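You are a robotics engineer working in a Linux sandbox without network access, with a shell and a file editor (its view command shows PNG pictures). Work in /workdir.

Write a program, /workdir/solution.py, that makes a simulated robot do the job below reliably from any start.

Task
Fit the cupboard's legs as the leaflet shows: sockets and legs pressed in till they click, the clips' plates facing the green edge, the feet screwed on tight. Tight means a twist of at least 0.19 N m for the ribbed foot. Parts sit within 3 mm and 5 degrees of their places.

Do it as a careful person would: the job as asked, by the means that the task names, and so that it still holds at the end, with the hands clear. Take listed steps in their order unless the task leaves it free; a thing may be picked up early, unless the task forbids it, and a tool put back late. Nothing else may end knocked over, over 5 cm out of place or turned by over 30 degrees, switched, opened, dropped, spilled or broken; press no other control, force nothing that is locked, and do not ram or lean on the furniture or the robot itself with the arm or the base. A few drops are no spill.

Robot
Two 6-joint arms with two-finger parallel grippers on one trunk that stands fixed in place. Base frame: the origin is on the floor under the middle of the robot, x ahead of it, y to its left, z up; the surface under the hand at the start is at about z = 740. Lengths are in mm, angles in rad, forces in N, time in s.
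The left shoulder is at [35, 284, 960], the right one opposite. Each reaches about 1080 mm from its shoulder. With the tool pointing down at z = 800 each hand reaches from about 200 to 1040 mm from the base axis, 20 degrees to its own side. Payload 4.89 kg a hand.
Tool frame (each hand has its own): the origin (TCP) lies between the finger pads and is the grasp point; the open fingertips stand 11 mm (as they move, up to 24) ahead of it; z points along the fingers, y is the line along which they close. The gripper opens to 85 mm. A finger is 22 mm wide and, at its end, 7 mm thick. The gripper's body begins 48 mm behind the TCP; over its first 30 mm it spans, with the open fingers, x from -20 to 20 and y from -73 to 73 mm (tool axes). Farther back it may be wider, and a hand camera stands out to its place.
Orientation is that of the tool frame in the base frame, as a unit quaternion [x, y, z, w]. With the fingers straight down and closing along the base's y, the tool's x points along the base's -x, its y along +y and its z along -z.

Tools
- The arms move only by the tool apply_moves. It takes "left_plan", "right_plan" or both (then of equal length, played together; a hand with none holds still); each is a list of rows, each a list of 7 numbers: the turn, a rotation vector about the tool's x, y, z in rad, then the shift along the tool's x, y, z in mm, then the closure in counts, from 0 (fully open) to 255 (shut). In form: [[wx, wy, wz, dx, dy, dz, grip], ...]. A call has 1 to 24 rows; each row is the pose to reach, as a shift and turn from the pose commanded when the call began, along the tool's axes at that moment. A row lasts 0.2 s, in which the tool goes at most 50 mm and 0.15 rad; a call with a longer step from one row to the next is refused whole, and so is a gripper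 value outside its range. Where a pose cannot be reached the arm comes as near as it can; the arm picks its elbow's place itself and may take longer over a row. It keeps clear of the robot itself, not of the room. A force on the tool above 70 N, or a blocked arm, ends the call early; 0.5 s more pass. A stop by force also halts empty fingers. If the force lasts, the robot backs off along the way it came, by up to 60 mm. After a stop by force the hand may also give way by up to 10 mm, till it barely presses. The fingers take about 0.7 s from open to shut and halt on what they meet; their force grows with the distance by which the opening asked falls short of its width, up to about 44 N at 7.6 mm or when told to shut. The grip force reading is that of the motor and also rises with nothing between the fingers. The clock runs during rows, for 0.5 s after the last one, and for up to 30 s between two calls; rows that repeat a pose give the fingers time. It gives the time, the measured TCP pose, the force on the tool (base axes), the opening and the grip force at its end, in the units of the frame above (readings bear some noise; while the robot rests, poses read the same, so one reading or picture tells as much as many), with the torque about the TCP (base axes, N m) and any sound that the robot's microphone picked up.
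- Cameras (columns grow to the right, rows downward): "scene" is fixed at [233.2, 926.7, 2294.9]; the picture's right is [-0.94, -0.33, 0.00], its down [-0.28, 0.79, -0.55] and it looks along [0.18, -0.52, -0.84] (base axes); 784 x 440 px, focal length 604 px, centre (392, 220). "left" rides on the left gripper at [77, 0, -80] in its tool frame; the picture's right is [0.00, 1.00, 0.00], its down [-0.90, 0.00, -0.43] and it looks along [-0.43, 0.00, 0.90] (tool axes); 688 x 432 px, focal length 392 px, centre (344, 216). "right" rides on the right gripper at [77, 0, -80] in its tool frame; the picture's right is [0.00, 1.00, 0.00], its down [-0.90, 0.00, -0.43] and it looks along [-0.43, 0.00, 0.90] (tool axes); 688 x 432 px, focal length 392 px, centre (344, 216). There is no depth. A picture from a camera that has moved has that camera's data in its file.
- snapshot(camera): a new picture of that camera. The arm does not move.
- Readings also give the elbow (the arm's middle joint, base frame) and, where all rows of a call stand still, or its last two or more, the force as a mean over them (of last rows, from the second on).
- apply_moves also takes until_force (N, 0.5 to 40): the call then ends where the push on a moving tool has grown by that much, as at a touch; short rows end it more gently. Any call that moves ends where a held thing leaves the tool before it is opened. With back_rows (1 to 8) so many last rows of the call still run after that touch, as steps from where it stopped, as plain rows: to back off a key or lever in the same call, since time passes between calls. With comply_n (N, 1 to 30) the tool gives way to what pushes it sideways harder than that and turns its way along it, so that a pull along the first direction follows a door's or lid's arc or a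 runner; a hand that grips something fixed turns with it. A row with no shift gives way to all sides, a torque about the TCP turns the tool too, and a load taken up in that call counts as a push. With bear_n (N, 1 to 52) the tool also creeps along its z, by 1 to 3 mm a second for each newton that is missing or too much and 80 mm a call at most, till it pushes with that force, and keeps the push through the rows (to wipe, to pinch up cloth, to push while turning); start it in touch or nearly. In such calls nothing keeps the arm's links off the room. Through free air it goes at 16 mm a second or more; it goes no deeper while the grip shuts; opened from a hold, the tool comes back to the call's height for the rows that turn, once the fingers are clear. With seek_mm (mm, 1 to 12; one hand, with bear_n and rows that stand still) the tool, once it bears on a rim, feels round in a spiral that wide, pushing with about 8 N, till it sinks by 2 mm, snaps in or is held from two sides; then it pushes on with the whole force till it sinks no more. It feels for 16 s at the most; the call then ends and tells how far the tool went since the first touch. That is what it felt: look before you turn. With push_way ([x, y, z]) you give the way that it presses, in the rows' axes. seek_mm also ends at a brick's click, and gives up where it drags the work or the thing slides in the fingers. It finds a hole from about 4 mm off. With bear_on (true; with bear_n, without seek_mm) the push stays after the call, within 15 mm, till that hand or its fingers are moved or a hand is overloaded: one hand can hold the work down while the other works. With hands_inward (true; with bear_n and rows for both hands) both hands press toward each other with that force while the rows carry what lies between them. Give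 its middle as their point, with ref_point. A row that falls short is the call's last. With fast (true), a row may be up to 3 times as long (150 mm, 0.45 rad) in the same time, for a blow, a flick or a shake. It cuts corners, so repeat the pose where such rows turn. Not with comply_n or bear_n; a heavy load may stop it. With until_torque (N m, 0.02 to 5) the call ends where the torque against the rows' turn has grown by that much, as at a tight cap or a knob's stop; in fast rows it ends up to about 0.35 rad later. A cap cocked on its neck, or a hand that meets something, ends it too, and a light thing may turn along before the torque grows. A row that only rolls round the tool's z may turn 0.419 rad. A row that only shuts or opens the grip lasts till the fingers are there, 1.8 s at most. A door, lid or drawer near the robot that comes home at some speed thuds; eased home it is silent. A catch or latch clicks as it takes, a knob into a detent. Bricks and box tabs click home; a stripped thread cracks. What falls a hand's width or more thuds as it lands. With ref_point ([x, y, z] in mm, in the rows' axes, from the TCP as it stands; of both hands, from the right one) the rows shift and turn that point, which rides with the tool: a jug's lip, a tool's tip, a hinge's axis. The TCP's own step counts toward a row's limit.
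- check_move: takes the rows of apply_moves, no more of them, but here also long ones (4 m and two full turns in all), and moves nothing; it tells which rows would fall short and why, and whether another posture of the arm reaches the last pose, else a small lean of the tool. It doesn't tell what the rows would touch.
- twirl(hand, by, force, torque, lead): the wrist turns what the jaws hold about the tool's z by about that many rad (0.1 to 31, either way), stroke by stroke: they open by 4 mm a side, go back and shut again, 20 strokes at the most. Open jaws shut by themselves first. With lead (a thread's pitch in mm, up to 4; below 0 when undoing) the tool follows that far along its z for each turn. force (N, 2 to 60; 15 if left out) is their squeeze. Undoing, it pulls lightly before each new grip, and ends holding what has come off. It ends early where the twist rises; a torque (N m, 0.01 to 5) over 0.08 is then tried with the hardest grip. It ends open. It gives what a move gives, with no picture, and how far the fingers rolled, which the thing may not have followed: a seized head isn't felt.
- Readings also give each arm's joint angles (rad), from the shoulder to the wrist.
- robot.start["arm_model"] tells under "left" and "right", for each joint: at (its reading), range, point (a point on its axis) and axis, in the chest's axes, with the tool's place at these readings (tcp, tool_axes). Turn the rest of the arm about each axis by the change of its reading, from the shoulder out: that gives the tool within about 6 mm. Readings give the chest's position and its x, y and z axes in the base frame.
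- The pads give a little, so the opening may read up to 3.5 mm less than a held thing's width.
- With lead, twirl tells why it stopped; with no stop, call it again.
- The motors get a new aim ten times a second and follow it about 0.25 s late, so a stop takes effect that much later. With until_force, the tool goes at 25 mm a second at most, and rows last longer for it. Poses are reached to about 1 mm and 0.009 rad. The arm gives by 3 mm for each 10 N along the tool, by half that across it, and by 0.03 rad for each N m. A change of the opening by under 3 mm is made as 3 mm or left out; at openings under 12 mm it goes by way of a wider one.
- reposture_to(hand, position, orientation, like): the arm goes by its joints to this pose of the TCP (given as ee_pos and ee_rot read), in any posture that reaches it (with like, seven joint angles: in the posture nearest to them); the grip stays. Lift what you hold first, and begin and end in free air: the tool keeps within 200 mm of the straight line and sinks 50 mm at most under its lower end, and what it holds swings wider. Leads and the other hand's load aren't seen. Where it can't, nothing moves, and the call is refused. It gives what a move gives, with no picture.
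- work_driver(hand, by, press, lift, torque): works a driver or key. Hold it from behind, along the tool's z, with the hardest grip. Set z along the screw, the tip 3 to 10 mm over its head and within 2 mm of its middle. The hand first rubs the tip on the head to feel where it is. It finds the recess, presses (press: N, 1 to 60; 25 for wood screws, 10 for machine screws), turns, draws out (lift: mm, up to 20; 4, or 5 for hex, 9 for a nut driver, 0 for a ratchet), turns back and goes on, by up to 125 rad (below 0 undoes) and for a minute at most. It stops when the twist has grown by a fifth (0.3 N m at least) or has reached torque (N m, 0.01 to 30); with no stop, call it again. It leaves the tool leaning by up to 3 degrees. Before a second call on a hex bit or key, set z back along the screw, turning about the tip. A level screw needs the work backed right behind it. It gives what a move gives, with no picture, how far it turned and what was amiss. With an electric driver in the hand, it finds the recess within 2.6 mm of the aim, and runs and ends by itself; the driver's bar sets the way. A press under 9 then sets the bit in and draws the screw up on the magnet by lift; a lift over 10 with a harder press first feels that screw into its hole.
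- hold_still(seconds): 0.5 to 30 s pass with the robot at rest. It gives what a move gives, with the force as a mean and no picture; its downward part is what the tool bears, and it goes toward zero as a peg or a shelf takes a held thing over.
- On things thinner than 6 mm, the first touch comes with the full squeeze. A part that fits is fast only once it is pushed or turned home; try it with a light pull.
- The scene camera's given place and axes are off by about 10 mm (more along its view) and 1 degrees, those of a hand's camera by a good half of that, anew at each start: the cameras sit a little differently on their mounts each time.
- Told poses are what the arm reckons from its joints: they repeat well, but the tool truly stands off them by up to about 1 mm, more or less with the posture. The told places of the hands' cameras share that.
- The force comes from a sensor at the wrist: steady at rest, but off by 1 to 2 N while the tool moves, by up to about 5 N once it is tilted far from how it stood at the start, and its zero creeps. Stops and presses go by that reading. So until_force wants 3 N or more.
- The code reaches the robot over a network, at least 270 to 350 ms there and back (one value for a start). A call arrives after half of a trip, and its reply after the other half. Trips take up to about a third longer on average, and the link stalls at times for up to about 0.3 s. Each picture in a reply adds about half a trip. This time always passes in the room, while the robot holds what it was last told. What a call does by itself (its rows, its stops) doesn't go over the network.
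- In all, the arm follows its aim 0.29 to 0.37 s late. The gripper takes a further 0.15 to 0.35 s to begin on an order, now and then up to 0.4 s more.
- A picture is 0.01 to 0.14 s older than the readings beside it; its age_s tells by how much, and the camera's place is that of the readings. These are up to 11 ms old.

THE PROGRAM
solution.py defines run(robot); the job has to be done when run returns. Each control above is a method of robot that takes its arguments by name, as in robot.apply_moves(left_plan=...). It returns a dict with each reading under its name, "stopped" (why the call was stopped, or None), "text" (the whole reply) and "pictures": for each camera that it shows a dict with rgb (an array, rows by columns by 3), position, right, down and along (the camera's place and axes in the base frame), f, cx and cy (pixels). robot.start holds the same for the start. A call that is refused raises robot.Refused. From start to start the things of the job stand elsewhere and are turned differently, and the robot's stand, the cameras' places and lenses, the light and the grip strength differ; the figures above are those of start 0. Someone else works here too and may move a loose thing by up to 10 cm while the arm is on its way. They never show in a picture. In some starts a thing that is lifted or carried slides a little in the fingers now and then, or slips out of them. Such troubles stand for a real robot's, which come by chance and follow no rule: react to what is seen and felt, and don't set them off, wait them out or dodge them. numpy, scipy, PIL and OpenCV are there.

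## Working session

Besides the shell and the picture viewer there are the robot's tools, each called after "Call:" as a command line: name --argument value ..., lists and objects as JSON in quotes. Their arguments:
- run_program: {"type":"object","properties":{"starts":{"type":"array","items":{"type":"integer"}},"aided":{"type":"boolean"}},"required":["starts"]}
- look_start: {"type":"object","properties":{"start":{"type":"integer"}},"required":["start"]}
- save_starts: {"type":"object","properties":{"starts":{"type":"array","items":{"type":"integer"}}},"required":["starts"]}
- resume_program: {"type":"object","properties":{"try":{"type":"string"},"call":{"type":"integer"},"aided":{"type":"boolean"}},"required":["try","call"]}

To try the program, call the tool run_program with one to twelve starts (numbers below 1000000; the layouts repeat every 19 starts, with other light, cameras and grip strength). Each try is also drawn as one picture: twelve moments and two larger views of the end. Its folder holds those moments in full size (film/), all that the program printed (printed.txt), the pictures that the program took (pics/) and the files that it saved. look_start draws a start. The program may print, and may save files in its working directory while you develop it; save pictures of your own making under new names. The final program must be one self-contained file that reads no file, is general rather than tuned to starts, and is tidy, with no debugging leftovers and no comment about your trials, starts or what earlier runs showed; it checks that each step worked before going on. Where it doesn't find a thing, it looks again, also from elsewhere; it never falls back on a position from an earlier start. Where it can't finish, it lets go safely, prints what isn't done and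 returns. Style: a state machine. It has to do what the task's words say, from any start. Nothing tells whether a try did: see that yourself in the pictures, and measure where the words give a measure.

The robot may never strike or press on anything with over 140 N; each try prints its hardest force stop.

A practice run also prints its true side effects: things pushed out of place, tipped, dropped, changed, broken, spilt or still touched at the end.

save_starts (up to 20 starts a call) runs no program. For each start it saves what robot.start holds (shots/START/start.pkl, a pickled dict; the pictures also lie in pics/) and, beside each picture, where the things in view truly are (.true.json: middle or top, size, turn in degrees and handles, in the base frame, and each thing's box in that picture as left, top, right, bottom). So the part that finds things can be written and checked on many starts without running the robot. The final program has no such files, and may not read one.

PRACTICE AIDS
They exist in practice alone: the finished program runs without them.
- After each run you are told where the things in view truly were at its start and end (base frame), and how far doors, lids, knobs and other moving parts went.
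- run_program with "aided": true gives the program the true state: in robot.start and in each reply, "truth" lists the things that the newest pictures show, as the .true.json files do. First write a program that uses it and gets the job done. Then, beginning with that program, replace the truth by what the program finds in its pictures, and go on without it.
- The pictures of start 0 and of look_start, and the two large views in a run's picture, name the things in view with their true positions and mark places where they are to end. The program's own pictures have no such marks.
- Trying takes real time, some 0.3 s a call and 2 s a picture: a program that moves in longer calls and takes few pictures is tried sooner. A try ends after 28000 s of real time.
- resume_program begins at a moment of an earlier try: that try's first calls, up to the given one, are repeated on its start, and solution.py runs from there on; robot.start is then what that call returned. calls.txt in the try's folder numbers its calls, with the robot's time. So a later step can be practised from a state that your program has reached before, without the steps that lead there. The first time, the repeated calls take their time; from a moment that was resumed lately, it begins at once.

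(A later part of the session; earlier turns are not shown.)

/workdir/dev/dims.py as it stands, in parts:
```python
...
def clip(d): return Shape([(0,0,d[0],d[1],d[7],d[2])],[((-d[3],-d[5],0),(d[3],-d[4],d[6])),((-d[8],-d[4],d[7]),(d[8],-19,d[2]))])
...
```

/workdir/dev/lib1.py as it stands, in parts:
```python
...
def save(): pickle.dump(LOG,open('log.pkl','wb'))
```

Call:
run_program --starts '[10]'

```text
start 10: the program ran to its end; ended at 182 s after 116 calls; force stops 0; side effects: none; picture: runs/005_start10/film.png
truly, at the start (base frame, mm): cupboard base middle [618.0, -21.0, 749.0], turned -90.0 degrees; orange plinth clip middle [543.0, 350.0, 750.0], turned 44.0 degrees; orange plinth clip middle [779.0, -271.0, 750.0], turned -122.0 degrees; leg socket middle [778.0, 303.0, 759.0], turned -67.0 degrees; grey leg middle [745.0, 456.0, 757.0], turned 38.0 degrees; ribbed foot middle [535.0, 260.0, 763.0], turned 73.0 degrees; leg socket middle [503.0, -251.0, 759.0], turned -97.0 degrees; grey leg middle [506.0, -338.0, 757.0], turned -178.0 degrees; ribbed foot middle [737.0, -432.0, 763.0], turned 82.0 degrees; leg socket middle [816.0, 125.0, 759.0], turned -87.0 degrees; grey leg middle [632.0, 262.0, 757.0], turned 93.0 degrees; ribbed foot middle [954.0, 258.0, 763.0], turned -70.0 degrees; leg socket middle [616.0, -401.0, 759.0], turned 125.0 degrees; grey leg middle [889.0, -329.0, 757.0], turned 45.0 degrees; ribbed foot middle [619.0, -267.0, 763.0], turned -111.0 degrees; leaflet middle [995.0, -31.0, 873.0], turned -81.0 degrees
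truly, at the end (base frame, mm): cupboard base middle [618.0, -21.0, 749.0], turned -90.0 degrees; orange plinth clip middle [543.0, 350.0, 750.0], turned 44.0 degrees; orange plinth clip middle [779.0, -271.0, 750.0], turned -122.0 degrees; leg socket middle [778.0, 303.0, 759.0], turned -67.0 degrees; ribbed foot middle [535.0, 260.0, 763.0], turned 73.0 degrees; leg socket middle [503.0, -251.0, 759.0], turned -97.0 degrees; grey leg middle [506.0, -338.0, 757.0], turned -178.0 degrees; ribbed foot middle [737.0, -432.0, 763.0], turned 82.0 degrees; leg socket middle [816.0, 125.0, 759.0], turned -87.0 degrees; ribbed foot middle [954.0, 258.0, 763.0], turned -70.0 degrees; leg socket middle [616.0, -401.0, 759.0], turned 125.0 degrees; grey leg middle [889.0, -329.0, 757.0], turned 45.0 degrees; ribbed foot middle [619.0, -267.0, 763.0], turned -111.0 degrees; leaflet middle [995.0, -31.0, 873.0], turned -81.0 degrees
, 0.01, 0.0] gap 85.3 0.1 []
clip l t 147.9 [456.4 322.8 877.8] e [ 1.4  0.  -1.5] [-3. -2. -4.] F [-0.3, 0.1, 0.7] T [-0.04, 0.02, 0.02] gap 85.3 0.0 []
 l t 150.9 [600.3  28.9 849.9] e [ 0.3 -1.1 -0.1] [ 4. -0. -4.] F [-0.2, -0.3, 0.1] T [0.0, 0.0, 0.02] gap 85.3 0.0 []
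grip0 l t 152.1 [600.9  29.5 849.7] e [ 0.9 -0.5 -0.3] [-4. -0. -2.] F [0.1, 0.1, 0.2] T [-0.01, 0.02, 0.02] gap 85.3 0.0 []
grip50 l t 154.0 [600.9  29.5 849.7] e [ 0.9 -0.5 -0.3] [-4. -0. -2.] F [0.3, 0.2, 0.2] T [-0.05, 0.06, 0.01] gap 68.0 0.0 []
grip85 l t 156.1 [600.9  29.5 849.7] e [ 0.9 -0.5 -0.3] [-4. -0. -2.] F [0.2, -0.1, 0.3] T [0.01, 0.03, 0.02] gap 57.1 0.1 []
grip125 l t 158.1 [600.9  29.5 849.7] e [ 0.9 -0.5 -0.3] [-4. -0. -2.] F [0.2, 0.1, 0.3] T [-0.03, 0.03, 0.02] gap 43.3 0.1 []
grip155 l t 160.1 [600.9  29.5 849.7] e [ 0.9 -0.5 -0.3] [-4. -2. -2.] F [0.3, 0.1, 0.4] T [-0.02, 0.03, 0.02] gap 33.2 0.1 []
grip255 l t 162.2 [600.9  29.5 849.7] e [ 0.9 -0.5 -0.3] [-4. -2. -2.] F [0.0, 0.1, 0.5] T [-0.02, 0.0, 0.02] gap 0.0 32.3 []
 l t 164.7 [600.9  29.5 849.7] e [ 0.9 -0.5 -0.3] [-4. -0. -2.] F [-0.1, 0.1, 0.4] T [-0.03, -0.01, 0.02] gap 85.3 0.1 []
sm l t 165.9 [600.9  29.5 849.7] e [ 0.6 -0.5 -0.3] [-4. -0. -2.] F [0.1, 0.1, 0.2] T [-0.03, 0.02, 0.02] gap 85.3 0.0 []
sm l t 167.4 [600.9  29.5 849.7] e [ 0.3 -0.5 -0.3] [-4. -0. -2.] F [0.1, 0.1, 0.4] T [-0.01, 0.03, 0.02] gap 85.3 0.2 []
sm l t 169.1 [601.9  29.3 849.7] e [ 1.  -0.7 -0.3] [-4. -0. -2.] F [-0.1, 0.0, 0.0] T [-0.01, 0.01, 0.02] gap 85.3 0.1 []
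sm l t 170.7 [601.9  29.3 849.7] e [ 0.7 -0.7 -0.3] [-4. -0. -2.] F [-0.1, 0.1, 0.2] T [-0.03, 0.0, 0.01] gap 85.3 0.1 []
sm l t 172.3 [602.1  29.9 849.4] e [ 0.9 -0.6 -0.6] [-4. -0. -2.] F [-0.1, -0.1, 0.5] T [0.01, 0.0, 0.02] gap 85.3 0.0 []
sm l t 173.9 [602.1  29.9 849.4] e [ 0.9 -1.1 -0.6] [-4. -0. -2.] F [-0.3, -0.2, 0.5] T [0.02, -0.02, 0.01] gap 85.3 0.1 []
sm l t 175.5 [602.5  31.1 849.5] e [ 1.3 -0.4 -0.5] [-4. -2. -2.] F [-0.3, -0.5, 0.5] T [0.06, -0.04, 0.01] gap 85.3 0.0 []
sm l t 177.1 [601.3  31.4 840. ] e [ 0.1 -0.1  0. ] [-4. -0. -2.] F [0.1, 0.1, 0.4] T [-0.02, 0.03, 0.02] gap 85.3 0.1 []
sm l t 178.6 [602.5  31.  830.1] e [ 1.3 -0.5  0.1] [-4. -0. -2.] F [0.3, 0.0, 1.0] T [-0.01, 0.05, 0.04] gap 85.3 0.1 []
sm l t 180.2 [621.4  31.3 829.7] e [ 0.2 -0.2 -0.3] [-4. -0. -2.] F [-0.9, 0.1, 0.5] T [-0.05, -0.11, 0.02] gap 85.3 0.1 []
sm l t 181.8 [642.1  31.5 830.1] e [0.9 0.  0.1] [-4. -0. -2.] F [-0.2, 0.2, 0.4] T [-0.06, -0.02, 0.02] gap 85.3 0.0 []
```

```bash
cd /workdir; grep -c "reach" runs/005_start10/printed.txt; grep "reach" runs/005_start10/printed.txt | cut -c1-330; python3 - <<'EOF'
import pickle,numpy as np
from PIL import Image, ImageDraw
from scipy.spatial.transform import Rotation as Rot
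L=pickle.load(open('runs/005_start10/log.pkl','rb'))
C0=Rot.from_rotvec([-.3491,-.3488,1.5423]).as_matrix()
for i,e in enumerate(L):
    p=e['pic']; s=e['side']; r=e['read']
    C=np.stack([p['right'],p['down'],p['along']],1); R=C@C0.T; t=p['position']-R@[76.7,0,-80.1]
    if e['tag']=='sm' or i%5==0: print(i,e['tag'],'pic-cmd',np.round(t-e['cmd'][0],1),np.round(1e3*Rot.from_matrix(R@e['cmd'][1].T).as_rotvec(),1),'ee-pic',np.round(r[s+'_ee_pos']-t,1))
sel=[0,1,2,3,10,11]
M=Image.new('RGB',(2*688,3*432))
for k,i in enumerate(sel):
    im=Image.fromarray(L[i]['pic']['rgb']).rotate(180); ImageDraw.Draw(im).text((3,3),str(i),fill=(255,0,0)); M.paste(im,((k%2)*688,(k//2)*432))
M.save('tmp/m.png')
EOF
```

```text
4
board l t 40.5 [592.8 -46.  970.1] e [-18.4 -14.4  14.6] [-159. -189. 1673.] F [-0.1, 0.2, 0.8] T [-0.03, 0.02, 0.02] gap 85.3 0.0 ['left hand out of reach, approached as far as the arm can: row 10 (row 10: joint 6 at its end (1 is at the shoulder); short by 4.0 mm and 0.175 rad)']
board l t 42.0 [592.6 -47.  970.2] e [ 26.2 -26.   21.2] [-545.  -50. 2623.] F [-0.3, 0.2, 0.7] T [-0.02, -0.01, 0.02] gap 85.3 0.1 ['left hand out of reach, approached as far as the arm can: row 1 (row 1: joint 6 at its end (1 is at the shoulder); short by 2.0 mm and 0.14 rad)']
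leaflet l t 43.6 [592.6 -47.  970.2] e [-264.6 -147.  -194.6] [-413.  -81. 2649.] F [-0.3, 0.4, 0.8] T [-0.04, 0.02, 0.0] gap 85.3 0.2 ['left hand out of reach, approached as far as the arm can: row 1 (row 1: joint 6 at its end (1 is at the shoulder); short by 18.0 mm and 0.14 rad)']
leaflet l t 45.2 [592.  -47.9 970.9] e [-130.5  -47.9 -198.9] [-930.   35. 2509.] F [-0.1, 0.0, 1.0] T [0.0, 0.05, 0.02] gap 85.3 0.0 ['left hand out of reach, approached as far as the arm can: row 1 (row 1: joint 6 at its end (1 is at the shoulder); short by 12.0 mm and 0.14 rad)']
0 hand pic-cmd [ 0.4 -0.  -0.7] [2.5 3.4 2. ] ee-pic [-0.2 -0.2  0.6]
5 board pic-cmd [-0.4  0.8  0.7] [ 0.9 -2.6 -0.3] ee-pic [ 0.4 -0.6 -0.9]
10 leaflet pic-cmd [-0.1  0.7  0.7] [-0.4 -1.   0.3] ee-pic [ 0.1 -0.7 -0.7]
15 socket pic-cmd [1.1 0.  0.2] [ 1.7 -2.9 -4.2] ee-pic [ 0.3 -0.6 -0.7]
20 foot pic-cmd [ 1.5  0.7 -0.3] [-3.8 -5.4 -4.2] ee-pic [ 0.5 -0.6  0.3]
25 leg pic-cmd [ 1.4 -0.1 -0.1] [-5.4 -1.9 -3.1] ee-pic [ 0.8  0.1 -0.6]
30 leg pic-cmd [ 1.3  0.4 -0.6] [-3.3 -5.1 -4.3] ee-pic [ 0.6 -0.8 -0.7]
35 clip pic-cmd [ 1.6  0.4 -0.3] [-4.1 -0.   1.3] ee-pic [ 0.5 -0.9 -0.5]
40 grip pic-cmd [0.2 0.3 0.5] [-3.2 -0.6 -1. ] ee-pic [ 0.7 -0.8 -0.8]
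43 sm pic-cmd [-0.1  0.3  0.5] [-3.2 -0.6 -0.9] ee-pic [ 0.7 -0.8 -0.8]
44 sm pic-cmd [-0.4  0.3  0.5] [-3.2 -0.6 -1. ] ee-pic [ 0.7 -0.8 -0.8]
45 sm pic-cmd [ 0.2 -0.2  0.6] [-3.1 -0.8 -1. ] ee-pic [ 0.8 -0.5 -0.9]
46 sm pic-cmd [-0.1 -0.2  0.6] [-3.1 -0.8 -1. ] ee-pic [ 0.8 -0.5 -0.9]
47 sm pic-cmd [0.4 0.3 0.4] [-3.2 -1.1 -1.2] ee-pic [ 0.5 -0.9 -1. ]
48 sm pic-cmd [ 0.4 -0.3  0.4] [-3.2 -1.1 -1.3] ee-pic [ 0.5 -0.8 -1. ]
49 sm pic-cmd [0.7 0.4 0.4] [-3.2 -0.8 -1. ] ee-pic [ 0.6 -0.8 -0.9]
50 sm pic-cmd [-0.1  0.5  0.9] [-2.9 -0.7 -0.8] ee-pic [ 0.2 -0.6 -0.9]
51 sm pic-cmd [ 0.3  0.4 -0.1] [-2.9 -0.5 -0.9] ee-pic [ 1.  -0.9  0.2]
52 sm pic-cmd [-0.4  0.3  0.5] [-3.1 -0.5 -0.8] ee-pic [ 0.6 -0.5 -0.8]
53 sm pic-cmd [0.3 0.5 1. ] [-3.1 -0.5 -0.8] ee-pic [ 0.6 -0.5 -0.9]
```

View /workdir/tmp/m.png

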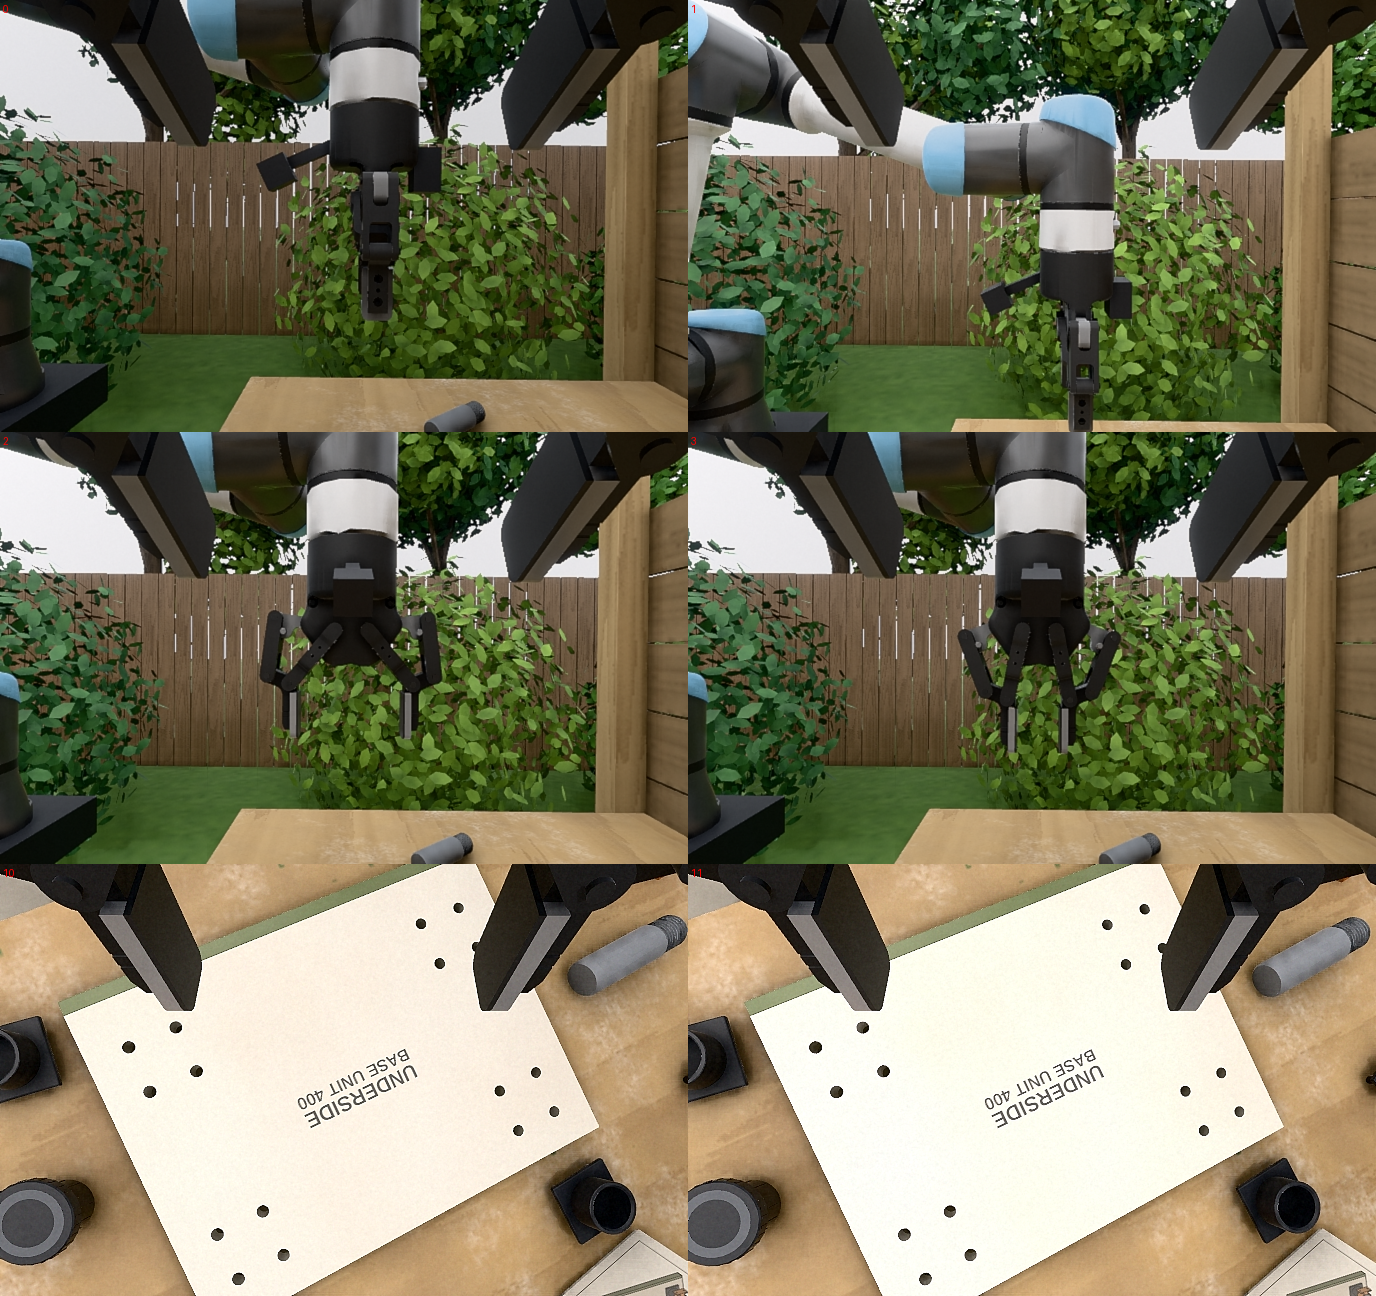

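```bash
cd /workdir; mkdir -p src; cat > src/10_geometry.py <<'EOF'
"""Fit a cupboard's legs in the leaflet's order: sockets, legs, plinth clips, feet.

The hand cameras are calibrated on the holes in the cupboard's base. Parts are found by colour
and measured by fitting their edges. A state machine then fetches, fits and checks them one by
one. Lengths are in mm, angles in rad, forces in N.
"""
import itertools
from dataclasses import dataclass, field

import cv2
import numpy as np
from scipy.optimize import least_squares
from scipy.spatial.transform import Rotation

EX, EY, EZ = np.eye(3)
SIGNS = list(itertools.product((-1, 1), repeat=2))


# ------------------------------------------------------------------------------------ geometry

def rot(vector):
    return Rotation.from_rotvec(vector).as_matrix()


def rotvec(matrix):
    return Rotation.from_matrix(matrix).as_rotvec()


def unit(v):
    return v / np.maximum(np.linalg.norm(v, axis=-1, keepdims=True), 1e-9)


def heading(v):
    return np.arctan2(v[1], v[0])


def wrap(angle, period=2 * np.pi):
    return (angle + period / 2) % period - period / 2


def apart(a, b):
    """Distance of two points as seen from above."""
    return float(np.hypot(a[0] - b[0], a[1] - b[1]))


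class Pose:
    """A rigid placement; calling it carries points from its own frame to the outer one."""

    def __init__(self, R=np.eye(3), p=(0, 0, 0)):
        self.R, self.p = np.asarray(R, float), np.array(p, float)

    def __matmul__(self, other):
        return Pose(self.R @ other.R, self(other.p))

    def __call__(self, points):
        return np.asarray(points, float) @ self.R.T + self.p

    def inv(self):
        return Pose(self.R.T, -self.R.T @ self.p)

    def moved(self, shift=(0, 0, 0), turn=(0, 0, 0)):
        return Pose(rot(turn) @ self.R, self.p + shift)

    def raised(self, height):
        return Pose(self.R, self.p + EZ * height)

    @property
    def axis(self):
        return self.R[:, 2]

    @property
    def yaw(self):
        return heading(self.R[:, 0])


def flat(x, y, z, yaw=0.0):
    return Pose(rot(EZ * yaw), (x, y, z))


def tool_axes(yaw, pitch=0.0):
    """Fingers down with a level closing line; a positive pitch lowers the camera's side."""
    return rot(EZ * yaw) @ rot(-EY * pitch) @ np.diag([-1.0, 1.0, -1.0])


class Shape:
    """A union of tubes along z (x, y, radius, bore, z0, z1) and boxes (low, high corner).

    Rings (x, y, radius, z) are circles that show on its surface.
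    """

    def __init__(self, tubes=(), boxes=(), rings=()):
        self.tubes, self.rings = list(tubes), list(rings)
        self.boxes = [np.sort(np.array(box, float), axis=0) for box in boxes]
        around = np.linspace(0, 2 * np.pi, 20, endpoint=False)
        self.hulls = [np.array([(x + r * np.cos(a), y + r * np.sin(a), z) for a in around for z in (z0, z1)])
                      for x, y, r, _, z0, z1 in self.tubes]
        self.hulls += [np.array(list(itertools.product(*box.T))) for box in self.boxes]
        self.points = np.vstack(self.hulls)
        self.middle = (self.points.min(0) + self.points.max(0)) / 2
        self.size = np.linalg.norm(self.points - self.middle, axis=1).max()

    def plus(self, other, at):
        x, y, z = at
        return Shape(self.tubes + [(a + x, b + y, r, bore, z0 + z, z1 + z) for a, b, r, bore, z0, z1 in other.tubes],
                     self.boxes + [box + at for box in other.boxes],
                     self.rings + [(a + x, b + y, r, c + z) for a, b, r, c in other.rings])

    def distance(self, points):
        """Signed distance of points from the outside of the shape."""
        beyond = [np.stack([np.hypot(points[..., 0] - x, points[..., 1] - y) - r,
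                            np.maximum(z0 - points[..., 2], points[..., 2] - z1)], -1)
                  for x, y, r, _, z0, z1 in self.tubes]
        beyond += [np.maximum(low - points, points - high) for low, high in self.boxes]
        return np.min([np.linalg.norm(np.maximum(d, 0), axis=-1) + np.minimum(d.max(-1), 0) for d in beyond], axis=0)

    def hides(self, points, eye, grown=-0.25):
        """Which points the shape, grown by so much, hides from the eye."""
        ray = eye - points
        ray[np.abs(ray) < 1e-9] = 1e-9
        hidden = np.zeros(len(points), bool)

        def within(x, y, r):
            off = points[:, :2] - (x, y)
            a, b = (ray[:, :2] ** 2).sum(1), (off * ray[:, :2]).sum(1)
            root = np.sqrt(np.maximum(b * b - a * ((off * off).sum(1) - r * r), 0))
            return (-b - root) / a, (-b + root) / a

        for x, y, r, bore, z0, z1 in self.tubes:
            enter, leave = within(x, y, r + grown)
            ends = (np.array([[z0 - grown], [z1 + grown]]) - points[:, 2]) / ray[:, 2]
            enter, leave = np.maximum(enter, ends.min(0)).clip(0), np.minimum(leave, ends.max(0)).clip(None, 1)
            hit = enter < leave
            if bore:
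                first, last = within(x, y, bore - grown)
                hit &= (enter < first) | (leave > last)
            hidden |= hit
        for low, high in self.boxes:
            a, b = (low - grown - points) / ray, (high + grown - points) / ray
            hidden |= np.minimum(a, b).max(1).clip(0) < np.maximum(a, b).min(1).clip(None, 1)
        return hidden

    def edges(self, eye, spacing=2.5):
        """Points on the edges and outlines as seen from the eye, with their tangents."""
        points, tangents = [], []

        def circle(x, y, r, z):
            a = np.linspace(0, 2 * np.pi, max(20, int(2 * np.pi * r / spacing)), endpoint=False)
            points.append(np.c_[x + r * np.cos(a), y + r * np.sin(a), np.full(len(a), z)])
            tangents.append(np.c_[-np.sin(a), np.cos(a), 0 * a])

        def line(start, way):
            n = int(np.linalg.norm(way) / spacing)
            points.append(start + np.arange(1, n)[:, None] / max(n, 1) * way)
            tangents.append(np.tile(unit(way), (max(n - 1, 0), 1)))

        for x, y, r, bore, z0, z1 in self.tubes:
            for radius, z in itertools.product((r, bore) if bore else (r,), (z0, z1)):
                circle(x, y, radius, z)
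            spread = np.arccos(min(1, r / max(apart(eye, (x, y)), 1e-6)))
            for a in heading(eye[:2] - (x, y)) + np.array([-spread, spread]):
                line(np.array([x + r * np.cos(a), y + r * np.sin(a), z0]), EZ * (z1 - z0))
        for ring in self.rings:
            circle(*ring)
        for box, k, i, j in itertools.product(self.boxes, range(3), (0, 1), (0, 1)):
            start = box[np.roll((0, i, j), k), range(3)]
            line(start, np.eye(3)[k] * (box[1, k] - box[0, k]))
        return np.vstack(points), np.vstack(tangents)


# -------------------------------------------------------------------------- the things at hand

TABLE_Z = 740.0
BOARD_THICKNESS = 18.0

# The board's frame lies on its upper face amid the holes, with the green edge toward -y.
CORNERS = [np.array([130.0 * sx, 80.0 * sy, 0]) for sy in (1, -1) for sx in (-1, 1)]
PEGS = [np.array([19.0 * sx, 19.0 * sy, 0]) for sx, sy in SIGNS]
HOLES = np.array([corner + peg for corner in CORNERS for peg in PEGS])
BOARD = Shape(boxes=[((-182, -138, -18), (182, 132, 0)), ((-182, -150, -18), (182, -138, 0))],
              rings=[(x, y, 4.6, 0) for x, y, _ in HOLES])

# The leaflet's frame lies in the middle of its lower edge, with y up its leaning face.
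LEAFLET = Shape(boxes=[((-210, 0, -3), (210, 325, 0))])
LEAFLET_LEAN = rot(EX * 0.955)

# Each part's frame is as it is fitted: z up its axis from the face that it sits on.
SOCKET = Shape(tubes=[(0, 0, 21.5, 17.6, 4, 28)] + [(x, y, 4, 0, -11, 0) for x, y, _ in PEGS],
               boxes=[((-27.9, -27.9, 0), (27.9, 27.9, 4))])
LEG = Shape(tubes=[(0, 0, 17, 0, 0, 81), (0, 0, 15.2, 0, 81, 109)])
CLIP = Shape(tubes=[(0, 0, 21, 17.5, 0, 20)], boxes=[((-24, -34, 0), (24, -30, 20)), ((-8, -30, 0), (8, -19, 20))])
FOOT = Shape(tubes=[(0, 0, 20.2, 0, 0, 36), (0, 0, 28, 0, 36, 45)], rings=[(0, 0, 16, 46), (0, 0, 22, 46)])
SHAPES = {"socket": SOCKET, "leg": LEG, "clip": CLIP, "foot": FOOT}

# How a part can lie on a level surface: its turn and the height of its frame above the surface.
RESTS = {"socket": {"upright": (np.eye(3), 11)},
         "leg": {"lying": (rot(EY * np.pi / 2), 17)},
         "clip": {"upright": (np.eye(3), 0)},
         "foot": {"upright": (np.eye(3), 0)}}

MOUNT = Pose(np.array([[0, -0.9026, -0.4304], [1, 0, 0], [0, -0.4304, 0.9026]]) / np.hypot(0.9026, 0.4304) ** (0, 1, 1),
             (76.7, 0, -80.1))


def fingertip(gap):
    """How far the fingertips stand ahead of the tool's origin at this opening."""
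    return np.sqrt(57.15 ** 2 - (gap / 2 - 5.1) ** 2) - 32.2


def finger_shape(gap):
    """The fingers and their links in the tool's frame, as far as the hand's camera sees them."""
    y, tip = gap / 2, fingertip(gap)
    return Shape(boxes=[((-x, side * y0, z0), (x, side * y1, z1)) for side in (-1, 1) for x, y0, y1, z0, z1 in (
        (11.5, y, y + 8, tip - 38, tip + 0.5), (9, y + 7, y + 16, tip - 38, tip - 4),
        (19, y - 4, y + 14, tip - 54, tip - 36), (15, y + 8, y + 30, tip - 56, tip - 34),
        (20, 0, 73, -80, tip - 54))])


def hand_balls(gap):
    """Balls (x, y, z, radius) that fill the hand with its camera, in the tool's frame."""
    y, tip = gap / 2, fingertip(gap)
    finger = [(x, y + 3.5, tip - 4, 4) for x in (-7, 7)] + [(x, y + 6, tip - z, 7) for x in (-5, 5) for z in (15, 27)]
    finger += [(x, y + 12, tip - 44, 13) for x in (-6, 6)] + [(0, y / 2 + 34, -48, 19), (0, 54, -75, 20), (0, 14, -71, 22)]
    balls = [(x, side * y, z, r) for x, y, z, r in finger for side in (-1, 1)]
    balls += [(0, 0, z, r) for z, r in ((-120, 41), (-150, 42), (-185, 42), (-220, 45), (-255, 48))]
    return np.array(balls + [(81, 0, -96, 22), (55, 0, -113, 12), (-41, 0, -99, 24)], float)


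@dataclass(eq=False)
class Part:
    kind: str
    rest: str
    pose: Pose
    score: float = 0.0
    failures: int = 0

    @property
    def shape(self):
        return SHAPES[self.kind]

    @property
    def middle(self):
        return self.pose(self.shape.middle)

EOF
cat > src/20_vision.py <<'EOF'

# -------------------------------------------------------------------------------------- vision

def disc(radius):
    return cv2.getStructuringElement(cv2.MORPH_ELLIPSE, (2 * int(radius) + 1,) * 2)


def paint(canvas, outlines, value=1):
    """Fill the convex hull of each set of picture points."""
    for uv in outlines:
        hull = cv2.convexHull(np.round(uv.clip(-4000, 4000) * 16).astype(np.int32))
        cv2.fillConvexPoly(canvas, hull, value, shift=4)
    return canvas


class View:
    """A picture from a hand's camera, with the tool's pose and the fingers' opening."""

    def __init__(self, picture, mount, gap):
        axes = np.stack([picture["right"], picture["down"], picture["along"]], axis=1)
        self.tool = Pose(rot(rotvec(axes)), picture["position"]) @ MOUNT.inv()
        self.mount = mount
        self.fingers = finger_shape(gap)
        self.rgb = np.asarray(picture["rgb"])[..., :3]
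        self.smooth = cv2.GaussianBlur(self.rgb.astype(np.float32), (0, 0), 0.8)
        self.focal, self.centre = picture["f"], np.array([picture["cx"], picture["cy"]]) - 0.5
        self.extent = np.array(self.rgb.shape[1::-1])

    @property
    def camera(self):
        return self.tool @ self.mount

    def project(self, points):
        q = self.camera.inv()(points)
        return q[..., :2] / np.maximum(q[..., 2:], 5) * self.focal + self.centre

    def on_level(self, uv, z):
        """Where the rays through picture points meet the level z."""
        uv, camera = np.atleast_2d(uv), self.camera
        rays = np.c_[(uv - self.centre) / self.focal, np.ones(len(uv))] @ camera.R.T
        return camera.p + rays * (z - camera.p[2]) / np.minimum(rays[:, 2:], -0.05)

    def pixels_per_mm(self, point):
        return self.focal / max(self.camera.inv()(point)[2], 5)

    def contains(self, uv, margin=0):
        return ((uv >= margin) & (uv <= self.extent - 1 - margin)).all(-1)

    def outlines(self, shape, pose):
        return [self.project(pose(hull)) for hull in shape.hulls]

    def mask(self, shape, pose, grown=0):
        canvas = paint(np.zeros(self.rgb.shape[:2], np.uint8), self.outlines(shape, pose))
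        return cv2.dilate(canvas, disc(grown)) > 0

    def sample(self, image, uv):
        uv = uv.astype(np.float32)
        return cv2.remap(image, uv[..., 0], uv[..., 1], cv2.INTER_CUBIC, borderMode=cv2.BORDER_REPLICATE)

    def colours(self, board=None):
        """Masks of the colours that matter, judged against the colour of the wooden table."""
        image = self.smooth + 8
        unseen = self.mask(self.fingers, self.tool, 10 if self.mount is MOUNT else 4)
        usable = ~unseen if board is None else ~unseen & ~self.mask(BOARD, board, 4)
        pixels = image[::3, ::3][usable[::3, ::3]]
        pixels = pixels[(pixels[:, 0] > 70) & (pixels[:, 0] > pixels[:, 1])]
        if len(pixels) < 300:
            wood = np.percentile(image[~unseen], 70, axis=0) * (0.8, 0.65, 0.46)
        else:
            warmth = (pixels[:, 0] + pixels[:, 1]) / pixels[:, 2]
            wood = np.median(pixels[warmth >= np.percentile(warmth, 40)], axis=0)
        r, g, b = np.moveaxis(image / wood, 2, 0)
        blue = np.log(b / r)
        green = (np.log(g / r) > 0.17) & (np.log(b / g) < 0.12) & (g > 0.4)
        return {"unseen": unseen, "green": green, "paper": (blue > 0.2) & (g > 1.12),
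                "orange": (np.log(r / g) > 0.27) & (r > 0.45),
                "grey": ~green & ((blue > 0.3) & (g < 1.12) | (r + g < 0.62)), "shade": g}

    def holes(self):
        """Picture points of the middles of dark round spots on a bright ground."""
        grey = self.rgb.astype(np.float32).mean(2)
        ground = cv2.morphologyEx(cv2.GaussianBlur(grey, (0, 0), 1.5), cv2.MORPH_CLOSE, np.ones((31, 31)))
        depth = 1 - grey / np.maximum(ground, 1)
        count, labels, stats, _ = cv2.connectedComponentsWithStats(((depth > 0.4) & (ground > 110)).astype(np.uint8))
        found = []
        for k in range(1, count):
            x, y, w, h, area = stats[k]
            if 12 < area < 900 and area > 0.62 * w * h and self.contains(np.array([[x, y], [x + w, y + h]]), 3).all():
                box = np.s_[y - 2:y + h + 2, x - 2:x + w + 2]
                weight = ((depth[box] - 0.2) / 0.4).clip(0, 1) * cv2.dilate((labels[box] == k).astype(np.uint8), disc(1))
                found.append((np.mgrid[box][::-1] * weight).sum((1, 2)) / weight.sum())
        return np.array(found).reshape(-1, 2)

    def visible_edges(self, shape, pose, blockers=(), around=None):
        """Edge samples in sight: their places, picture points, picture normals and the share in sight."""
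        eye = pose.inv()(self.camera.p)
        points, tangents = shape.edges(eye)
        if around is not None:
            keep = np.linalg.norm(pose(points) - around[0], axis=1) < around[1]
            points, tangents = points[keep], tangents[keep]
        keep = ~shape.hides(points, eye)
        points, tangents = pose(points[keep]), tangents[keep] @ pose.R.T
        uv = self.project(points)
        along = self.project(points + 0.1 * tangents) - uv
        keep = self.contains(uv, 4) & (np.linalg.norm(along, axis=1) > 1e-3)
        for other, place in [(self.fingers, self.tool), *blockers]:
            keep &= ~other.hides(place.inv()(points), place.inv()(self.camera.p), grown=1.2)
        return points[keep], uv[keep], unit(along[keep, ::-1] * (1, -1)), keep.mean() if len(keep) else 0.0

    def contrast_across(self, uv, normals, reach):
        """Offsets along each normal, and the colour change and the contrast found there."""
        steps = np.arange(-reach - 1, reach + 1.1, 0.5)
        profile = self.sample(self.smooth, uv[:, None] + steps[:, None] * normals[:, None])
        change = np.linalg.norm(profile[:, 2:] - profile[:, :-2], axis=2)
        return steps[1:-1], change, change / (profile[:, 1:-1].mean(2).clip(0) + 25)

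    def nearest_edges(self, uv, normals, reach):
        """For each point, the offset of the likeliest edge along its normal, and that edge's contrast."""
        steps, change, contrast = self.contrast_across(uv, normals, reach)
        peak = (change[:, 1:-1] >= change[:, 2:]) & (change[:, 1:-1] >= change[:, :-2])
        merit = peak * contrast[:, 1:-1].clip(0, 0.4) * np.exp(-(steps[1:-1] / reach) ** 2)
        i, k = np.arange(len(uv)), merit.argmax(1) + 1
        a, b, c = change[i, k - 1], change[i, k], change[i, k + 1]
        offset = steps[k] + 0.25 * ((a - c) / np.minimum(a - 2 * b + c, -1e-6)).clip(-1, 1)
        return offset, np.where(merit.max(1) > 0, contrast[i, k], 0)

    def best_shift(self, uv, normals, reach):
        """Offsets along the normals of the picture shift that lays most points on edges."""
        steps, _, contrast = self.contrast_across(uv, normals, reach + 1)
        grid = np.mgrid[-reach:reach + 1, -reach:reach + 1].reshape(2, -1).T
        grid = grid[np.hypot(*grid.T) <= reach]
        index = np.round((grid @ normals.T - steps[0]) * 2).astype(int)
        merit = np.tanh(contrast / 0.3)[np.arange(len(uv)), index].mean(1) * (1 - 0.08 * (grid ** 2).sum(1) / reach ** 2)
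        return normals @ grid[merit.argmax()]


@dataclass
class Fit:
    pose: Pose
    score: float = 0.0      # share of the edges in sight that the picture bears out
    sight: float = 0.0      # share of the edges that are in sight


def fit_edges(view, shape, guess, leeway, frame=np.eye(3), search=0.0, blockers=(), around=None):
    """Move a shape from its guessed pose till its edges lie on those in the picture.

    leeway gives the likely error in the three shifts and three turns along the axes of frame;
    search is how many mm away from the guess to look for the shape as a whole.
    """
    basis = np.kron(np.eye(2), frame) * leeway
    pivot = guess(shape.middle) if around is None else around[0]
    shift_reach = int(min(search * view.pixels_per_mm(pivot), 45))
    state, pose = np.zeros(6), guess
    for reach in ([None] if shift_reach > 1 else []) + [4, 3, 2, 1.5, 1.5]:
        points, uv, normals, sight = view.visible_edges(shape, pose, blockers, around)
        if len(points) < 15:
            return Fit(guess)
        if reach is None:
            offset, weight = view.best_shift(uv, normals, shift_reach), np.ones(len(uv))
        else:
            offset, contrast = view.nearest_edges(uv, normals, reach)
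            weight = ((contrast - 0.04) / 0.2).clip(0, 1)
        q = view.camera.inv()(points)
        pull = np.c_[normals, -(normals * q[:, :2]).sum(1) / q[:, 2]] * view.focal / q[:, 2:] @ view.camera.R.T
        jacobian = np.c_[pull, np.cross(points - pivot, pull)] @ basis
        step = np.zeros(6)
        for _ in range(4):
            trust = weight / (1 + ((offset - jacobian @ step) / (0.3 * (reach or 1e3))) ** 2)
            weighted = jacobian.T * trust * min(1, 200 / len(points))
            step = np.linalg.solve(weighted @ jacobian + np.eye(6), weighted @ offset - state)
        state += step
        shift, turn = np.split(basis @ state, 2)
        pose = Pose(rot(turn), pivot + shift) @ Pose(p=-pivot) @ guess
    return Fit(pose, float(np.mean((np.abs(offset - jacobian @ step) < 1.1) * (weight > 0.15))), sight)


def place_sheet(views, evidence, points, weights, candidates):
    """The (x, y, yaw) at which points of a sheet best meet the evidence in the views, and its merit.

    Each view has a stack of evidence maps; weights tells what each point expects of each map.
    """
    def merit(places):
        total = np.zeros(len(places))
        for first in range(0, len(places), 4000):
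            x, y, yaw = places[first:first + 4000].T[..., None]
            world = np.stack([x + points[:, 0] * np.cos(yaw) - points[:, 1] * np.sin(yaw),
                              y + points[:, 0] * np.sin(yaw) + points[:, 1] * np.cos(yaw), points[:, 2] + 0 * x], -1)
            for view, maps in zip(views, evidence):
                uv = view.project(world).astype(np.float32)
                seen = cv2.remap(maps, uv[..., 0], uv[..., 1], cv2.INTER_NEAREST).reshape(*uv.shape[:2], -1)
                total[first:first + 4000] += (seen * weights).sum((1, 2))
        return total / np.abs(weights).sum() / len(views)

    places = candidates
    for step in (8, 4, 2, 0):
        merits = merit(places)
        best = places[merits.argmax()]
        places = best + np.array(list(itertools.product(range(-3, 4), repeat=3))) * (step, step, step / 300)
    return best, merits.max()


def signed(mask, unseen):
    return cv2.GaussianBlur(np.where(unseen, 0, np.where(mask, 1, -1)).astype(np.float32), (0, 0), 4)


def border(x0, x1, y0, y1, z=0.0):
    """Points around a rectangle."""
    along = np.linspace(0, 1, 6, endpoint=False)[:, None]
    corners = np.array([(x0, y0, z), (x1, y0, z), (x1, y1, z), (x0, y1, z)])
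    return np.vstack([a + along * (b - a) for a, b in zip(corners, np.roll(corners, -1, 0))])


def grid(*axes):
    return np.stack(np.meshgrid(*axes, indexing="ij"), -1).reshape(-1, len(axes))


def find_board(views, z):
    """The board's rough pose from its white face and green edge, or None."""
    evidence = []
    for view in views:
        masks = view.colours()
        evidence.append(np.dstack([signed(masks["paper"], masks["unseen"]), signed(masks["green"], masks["unseen"]) + ~masks["unseen"]]))
    inside = np.vstack([border(-170, 170, -126, 120, z), border(-80, 80, -60, 60, z)[::2]])
    outside = border(-196, 196, -152, 146, z)
    strip = grid(np.linspace(-160, 160, 8), [-144], [z])
    weights = np.array([(1, 0)] * len(inside) + [(-1, 0)] * len(outside) + [(0, 1)] * len(strip), np.float32)
    candidates = grid(np.arange(420, 900, 20), np.arange(-320, 321, 20), np.radians(np.arange(0, 360, 8)))
    (x, y, yaw), merit = place_sheet(views, evidence, np.vstack([inside, outside, strip]), weights, candidates)
    return flat(x, y, z, yaw) if merit > 0.3 else None


def find_leaflet(views, board):
    """The pose of the leaflet that leans behind the work, or None."""
    evidence = []
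    for view in views:
        masks = view.colours(board)
        paper = masks["paper"] & ~view.mask(BOARD, board, 8)
        evidence.append(signed(cv2.morphologyEx(paper.astype(np.uint8), cv2.MORPH_CLOSE, disc(12)) > 0, masks["unseen"]))
    inside = np.vstack([border(-196, 196, 14, 311), border(-150, 150, 50, 200)])
    outside = border(-226, 226, -16, 345)
    weights = np.array([[1]] * len(inside) + [[-1.5]] * len(outside), np.float32)
    table = board.p[2] - BOARD_THICKNESS
    points = Pose(LEAFLET_LEAN, EZ * table)(np.vstack([inside, outside]))
    candidates = grid(np.arange(board.p[0] + 120, 1200, 20), np.arange(-500, 501, 20), np.radians(np.arange(-138, -41, 6)))
    (x, y, yaw), merit = place_sheet(views, evidence, points, weights, candidates)
    return flat(x, y, table, yaw) @ Pose(LEAFLET_LEAN) if merit > 0.08 else None


def calibrate(views, board):
    """The camera's pose on the hand and the board's pose from the holes in several views, or None."""
    spots = [view.holes() for view in views]

    def apply(state):
        for view in views:
            view.mount = MOUNT @ Pose(rot(state[3:6]), state[:3])
        return board.moved(state[6:9], EZ * state[9])

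    def pair(view, seen, holes, slide, gate):
        if not len(seen):
            return np.zeros(0, int), seen
        errors = view.on_level(seen, holes[0, 2])[None] - holes[:, None]
        shifts = [np.zeros(3)] + [e for e in errors.reshape(-1, 3) if np.linalg.norm(e) < slide]
        gaps = max((np.linalg.norm(errors - shift, axis=2) for shift in shifts), key=lambda g: (gate - g.min(1)).clip(0).sum())
        index = np.flatnonzero(gaps.min(1) < gate)
        return index, seen[gaps.argmin(1)[index]]

    def errors(state):
        holes = apply(state)(HOLES)
        return np.concatenate([(view.project(holes[index]) - seen).ravel() for view, (index, seen) in zip(views, pairs)])

    state = np.zeros(10)
    likely = np.array([30, 30, 30, 0.05, 0.05, 0.05, 100, 100, 1, 1])
    for slide, gate in ((30, 9), (12, 5), (0, 2), (0, 1.2)):
        holes = apply(state)(HOLES)
        pairs = [pair(view, seen, holes, slide, gate) for view, seen in zip(views, spots)]
        if sum(len(index) >= 7 for index, _ in pairs) < 4:
            return None
        state = least_squares(lambda s: np.r_[errors(s), s / likely], state, loss="soft_l1", f_scale=0.5, x_scale=likely).x
    if np.sqrt(np.mean(errors(state) ** 2)) > 0.7:
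        return None
    return views[0].mount, apply(state)


def resting(kind, rest, yaw, middle, surface):
    """The pose of a part that rests on the level surface with its middle above a given point."""
    turn, height = RESTS[kind][rest]
    turn = rot(EZ * yaw) @ turn
    return Pose(turn, (*(middle - turn @ SHAPES[kind].middle)[:2], surface + height))


def yaw_choices(kind, rest):
    """The turns about the vertical at which a resting part looks different."""
    if abs(RESTS[kind][rest][0][2, 2]) > 0.99 and kind != "clip":
        return np.radians(np.arange(0, 90, 10)) if kind == "socket" else [0.0]
    return np.radians(np.arange(0, 360, 10))


RESTING_LEEWAY = (10, 10, 0.3, 0.001, 0.001, 0.2)


class Finder:
    """Finds the loose parts in one view: blobs of their colours, then outlines, then edges."""

    def __init__(self, view, board, known):
        self.view, self.board, self.known = view, board, known
        self.masks = view.colours(board)
        self.unseen = self.masks["unseen"].copy()
        for shape, pose in known:
            self.unseen |= view.mask(shape, pose, 3)

    def parts(self, near=None, within=np.inf):
        found = []
        for colour, kinds in (("orange", ["clip"]), ("grey", ["socket", "foot", "leg"])):
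            blobs = (self.masks[colour] & ~self.unseen).astype(np.uint8)
            for part in self.explain(blobs, kinds, near, within):
                if all(apart(part.middle, other.middle) > 25 for other in found):
                    found.append(part)
        return found

    def explain(self, blobs, kinds, near, within):
        """Take the thickest blob that is left, again and again, and see which part it is."""
        view, table = self.view, self.board.p[2] - BOARD_THICKNESS
        filled = np.zeros_like(blobs)
        for contour in cv2.findContours(cv2.morphologyEx(blobs, cv2.MORPH_CLOSE, disc(2)), cv2.RETR_LIST, cv2.CHAIN_APPROX_SIMPLE)[0]:
            if cv2.contourArea(contour) < (70 * view.pixels_per_mm(view.on_level(contour[0], table)[0])) ** 2:
                cv2.drawContours(filled, [contour], 0, 1, -1)
        filled |= blobs
        thickness = cv2.distanceTransform(np.pad(filled, 1), cv2.DIST_L2, 3)[1:-1, 1:-1]
        for _ in range(60):
            _, radius, _, seed = cv2.minMaxLoc(thickness)
            if radius < 5:
                return
            place = view.on_level(seed, table + 25)[0]
            part = None
            if 9 < radius / view.pixels_per_mm(place) < 42 and (near is None or apart(place, near) < within):
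                part = self.identify(filled, kinds, place)
            cv2.circle(thickness, seed, int(1.6 * radius), 0, -1)
            if part:
                thickness[view.mask(part.shape, part.pose, 4)] = 0
                yield part

    def identify(self, filled, kinds, place):
        """The part near a place that best explains the blob there, or None."""
        view = self.view
        on_board = BOARD.distance(self.board.inv()(place) * (1, 1, 0)) < 1
        surface = self.board.p[2] - (0 if on_board else BOARD_THICKNESS)
        scale = 0.6 / view.pixels_per_mm(place)
        window = np.c_[np.eye(2) * scale, 70 - scale * view.project(place)]
        evidence = np.where(self.unseen, 0, np.where(filled, 1, -1)).astype(np.float32)
        evidence = cv2.warpAffine(cv2.blur(evidence, (max(1, round(1 / scale)),) * 2), window, (141, 141))
        guesses = []
        for kind in kinds:
            for rest in RESTS[kind]:
                matches = [self.match(evidence, window, SHAPES[kind], resting(kind, rest, yaw, place, surface))
                           for yaw in yaw_choices(kind, rest)]
                merit, pose = max(matches, key=lambda match: match[0])
                guesses.append((merit, kind, rest, pose))
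        best = None
        for merit, kind, rest, pose in sorted(guesses, key=lambda guess: -guess[0])[:4]:
            if merit > 0.45:
                part = self.measure(kind, rest, pose)
                if part:
                    part.score += merit
                    best = part if best is None or part.score > best.score else best
        return best

    def match(self, evidence, window, shape, pose):
        """Slide a shape's outline over the evidence; gives the merit and the pose of the best match."""
        view = self.view
        outlines = [uv @ window[:, :2] + window[:, 2] - 22 for uv in view.outlines(shape, pose)]
        inside = paint(np.zeros((97, 97), np.uint8), outlines)
        rim = cv2.dilate(inside, disc(4)) - inside
        template = (0.6 * inside / max(inside.sum(), 1) - 0.4 * rim / max(rim.sum(), 1)).astype(np.float32)
        _, merit, _, at = cv2.minMaxLoc(cv2.matchTemplate(evidence, template, cv2.TM_CCORR))
        middle = pose(shape.middle)
        shifted = view.on_level(view.project(middle) + (np.array(at) - 22) / window[0, 0], middle[2])[0]
        return merit, pose.moved(shifted - middle)

    def measure(self, kind, rest, pose):
        """Fit a guess to the edges; gives the part if the picture bears it out."""
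        shape = SHAPES[kind]
        fit = fit_edges(self.view, shape, pose, RESTING_LEEWAY, search=3, blockers=self.known)
        fit = fit_edges(self.view, shape, fit.pose, RESTING_LEEWAY, blockers=self.known)
        if fit.sight < 0.7 or fit.score < 0.4:
            return None
        if kind == "leg":
            ends = [self.along_leg(fit.pose, z0, z0 + 24) for z0 in (4, 82)]
            if ends[0] > ends[1]:
                reverse = fit.pose @ Pose(rot(EX * np.pi), 2 * shape.middle)
                fit = fit_edges(self.view, shape, reverse, RESTING_LEEWAY, blockers=self.known)
        shade = np.median(self.masks["shade"][self.view.mask(shape, fit.pose) & ~self.unseen])
        if kind == "leg" and shade < 0.35 or kind in ("socket", "foot") and shade > 0.8:
            return None
        return Part(kind, rest, fit.pose, fit.score)

    def along_leg(self, pose, z0, z1):
        """How rough a stretch of a leg looks: much more so on the thread than on the plain tube."""
        toward = heading(pose.inv()(self.view.camera.p))
        z, angle = np.meshgrid(np.arange(z0 - 3, z1, 0.5), toward + np.linspace(-0.7, 0.7, 7))
        uv = self.view.project(pose(np.stack([16 * np.cos(angle), 16 * np.sin(angle), z], -1)))
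        line = np.log(self.view.sample(self.view.smooth, uv).mean(2).clip(5))
        return np.median(np.abs(np.diff(line[:, 6 if z0 < 50 else 0:], axis=1)).mean(1))

EOF
cat > src/30_arm.py <<'EOF'

# ---------------------------------------------------------------------------------------- arms

OPEN = 85.0
ROW_SHIFT, ROW_TURN = 40.0, 0.14
ROLL_LIMIT = 2.93


class Setback(Exception):
    """A step did not go as it should."""


def line(start, goal, spin=0.0, shift=ROW_SHIFT):
    """Poses along a straight move, without its start; spin is how far it turns about the vertical."""
    rest = rotvec(rot(-EZ * spin) @ goal.R @ start.R.T)
    turn = np.hypot(np.linalg.norm(rest[:2]), spin + rest[2])
    count = int(max(np.linalg.norm(goal.p - start.p) / shift, turn / ROW_TURN)) + 1
    return [Pose(rot(EZ * spin * s) @ rot(rest * s) @ start.R, start.p + s * (goal.p - start.p))
            for s in np.arange(1, count + 1) / count]


class Arm:
    """One arm: its reach, its moves and its camera."""

    def __init__(self, robot, side):
        self.robot, self.side = robot, side
        self.sign = 1 if side == "left" else -1
        model = robot.start["arm_model"][side]
        chest = Pose(np.array(robot.start["chest axes"]).T, robot.start["chest position"])
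        point, axis = chest(model["point"]), np.array(model["axis"]) @ chest.R.T
        tcp, along = chest(model["tcp"]), chest.R @ model["tool_axes"][2]
        self.base = np.array([*point[0, :2], point[1, 2]])
        self.flange = (tcp - point[5]) @ along
        wrist = tcp - self.flange * along
        self.offset = (wrist - self.base) @ axis[1]
        self.knuckle = np.linalg.norm(wrist - point[5])
        self.upper, self.fore = (np.linalg.norm(np.cross(point[b] - point[a], axis[1])) for a, b in ((1, 3), (3, 4)))
        self.mount = MOUNT
        self.opening = OPEN
        self.reading = robot.start
        self.aim = self.pose

    @property
    def pose(self):
        return Pose(Rotation.from_quat(self.reading[self.side + "_ee_rot"]).as_matrix(), self.reading[self.side + "_ee_pos"])

    @property
    def gap(self):
        return self.reading[self.side + "_finger_gap"]

    @property
    def force(self):
        return np.array(self.reading[self.side + "_ft_force"])

    def posture(self, poses):
        """For tool poses: the reach to spare, the wrist's roll and balls that fill the wrist and forearm."""
        R, p = np.array([pose.R for pose in poses]), np.array([pose.p for pose in poses])
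        wrist = p - self.flange * R[:, :, 2]
        d = wrist - self.base
        azimuth = heading(d.T) - np.arcsin(self.offset / np.hypot(d[:, 0], d[:, 1]).clip(abs(self.offset)))
        out = np.c_[np.cos(azimuth), np.sin(azimuth), 0 * azimuth]
        across = np.cross(EZ, out)
        link = unit(np.cross(R[:, :, 2], across))
        joint = wrist - self.knuckle * link - self.offset * across
        span = np.linalg.norm(joint - self.base, axis=1)
        spare = np.minimum(self.upper + self.fore - span, ((joint - self.base) * out).sum(1) - 200)
        roll = np.arctan2((np.cross(link, R[:, :, 0]) * R[:, :, 2]).sum(1), -(link * R[:, :, 0]).sum(1))
        chord = unit(joint - self.base)
        bend = np.arccos(((span ** 2 + self.fore ** 2 - self.upper ** 2) / (2 * span * self.fore)).clip(-1, 1))[:, None]
        forearm = np.sin(bend) * np.cross(chord, across) - np.cos(bend) * chord
        centres = [wrist - k * link for k in (55, 105)] + [joint + k * self.offset * across for k in (-0.15, 0.25, 0.6)]
        centres += [joint + k * forearm for k in (60, 120, 180, 240)]
        return spare, roll, np.concatenate([np.stack(centres, 1), np.full((len(p), len(centres), 1), 48)], 2)

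    def reaches(self, poses):
        """Whether the arm can follow these poses one after the other."""
        spare, roll, _ = self.posture(poses)
        return spare.min() > 10 and np.abs(roll).max() < ROLL_LIMIT and (np.abs(np.diff(roll)) < 2).all()

    def call(self, control, **arguments):
        try:
            self.reading = getattr(self.robot, control)(**arguments)
        except self.robot.Refused as refusal:
            raise Setback(f"the robot refused a move ({refusal})") from refusal
        return self.reading

    def play(self, poses, opening=None, **options):
        """Send the poses as one call's rows and keep track of the pose that is then commanded."""
        self.opening = self.opening if opening is None else opening
        grip = float(np.clip(round(255 * (1 - self.opening / OPEN)), 0, 255))
        steps = [self.aim.inv() @ pose for pose in poses]
        rows = [[*rotvec(step.R).tolist(), *step.p.tolist(), grip] for step in steps]
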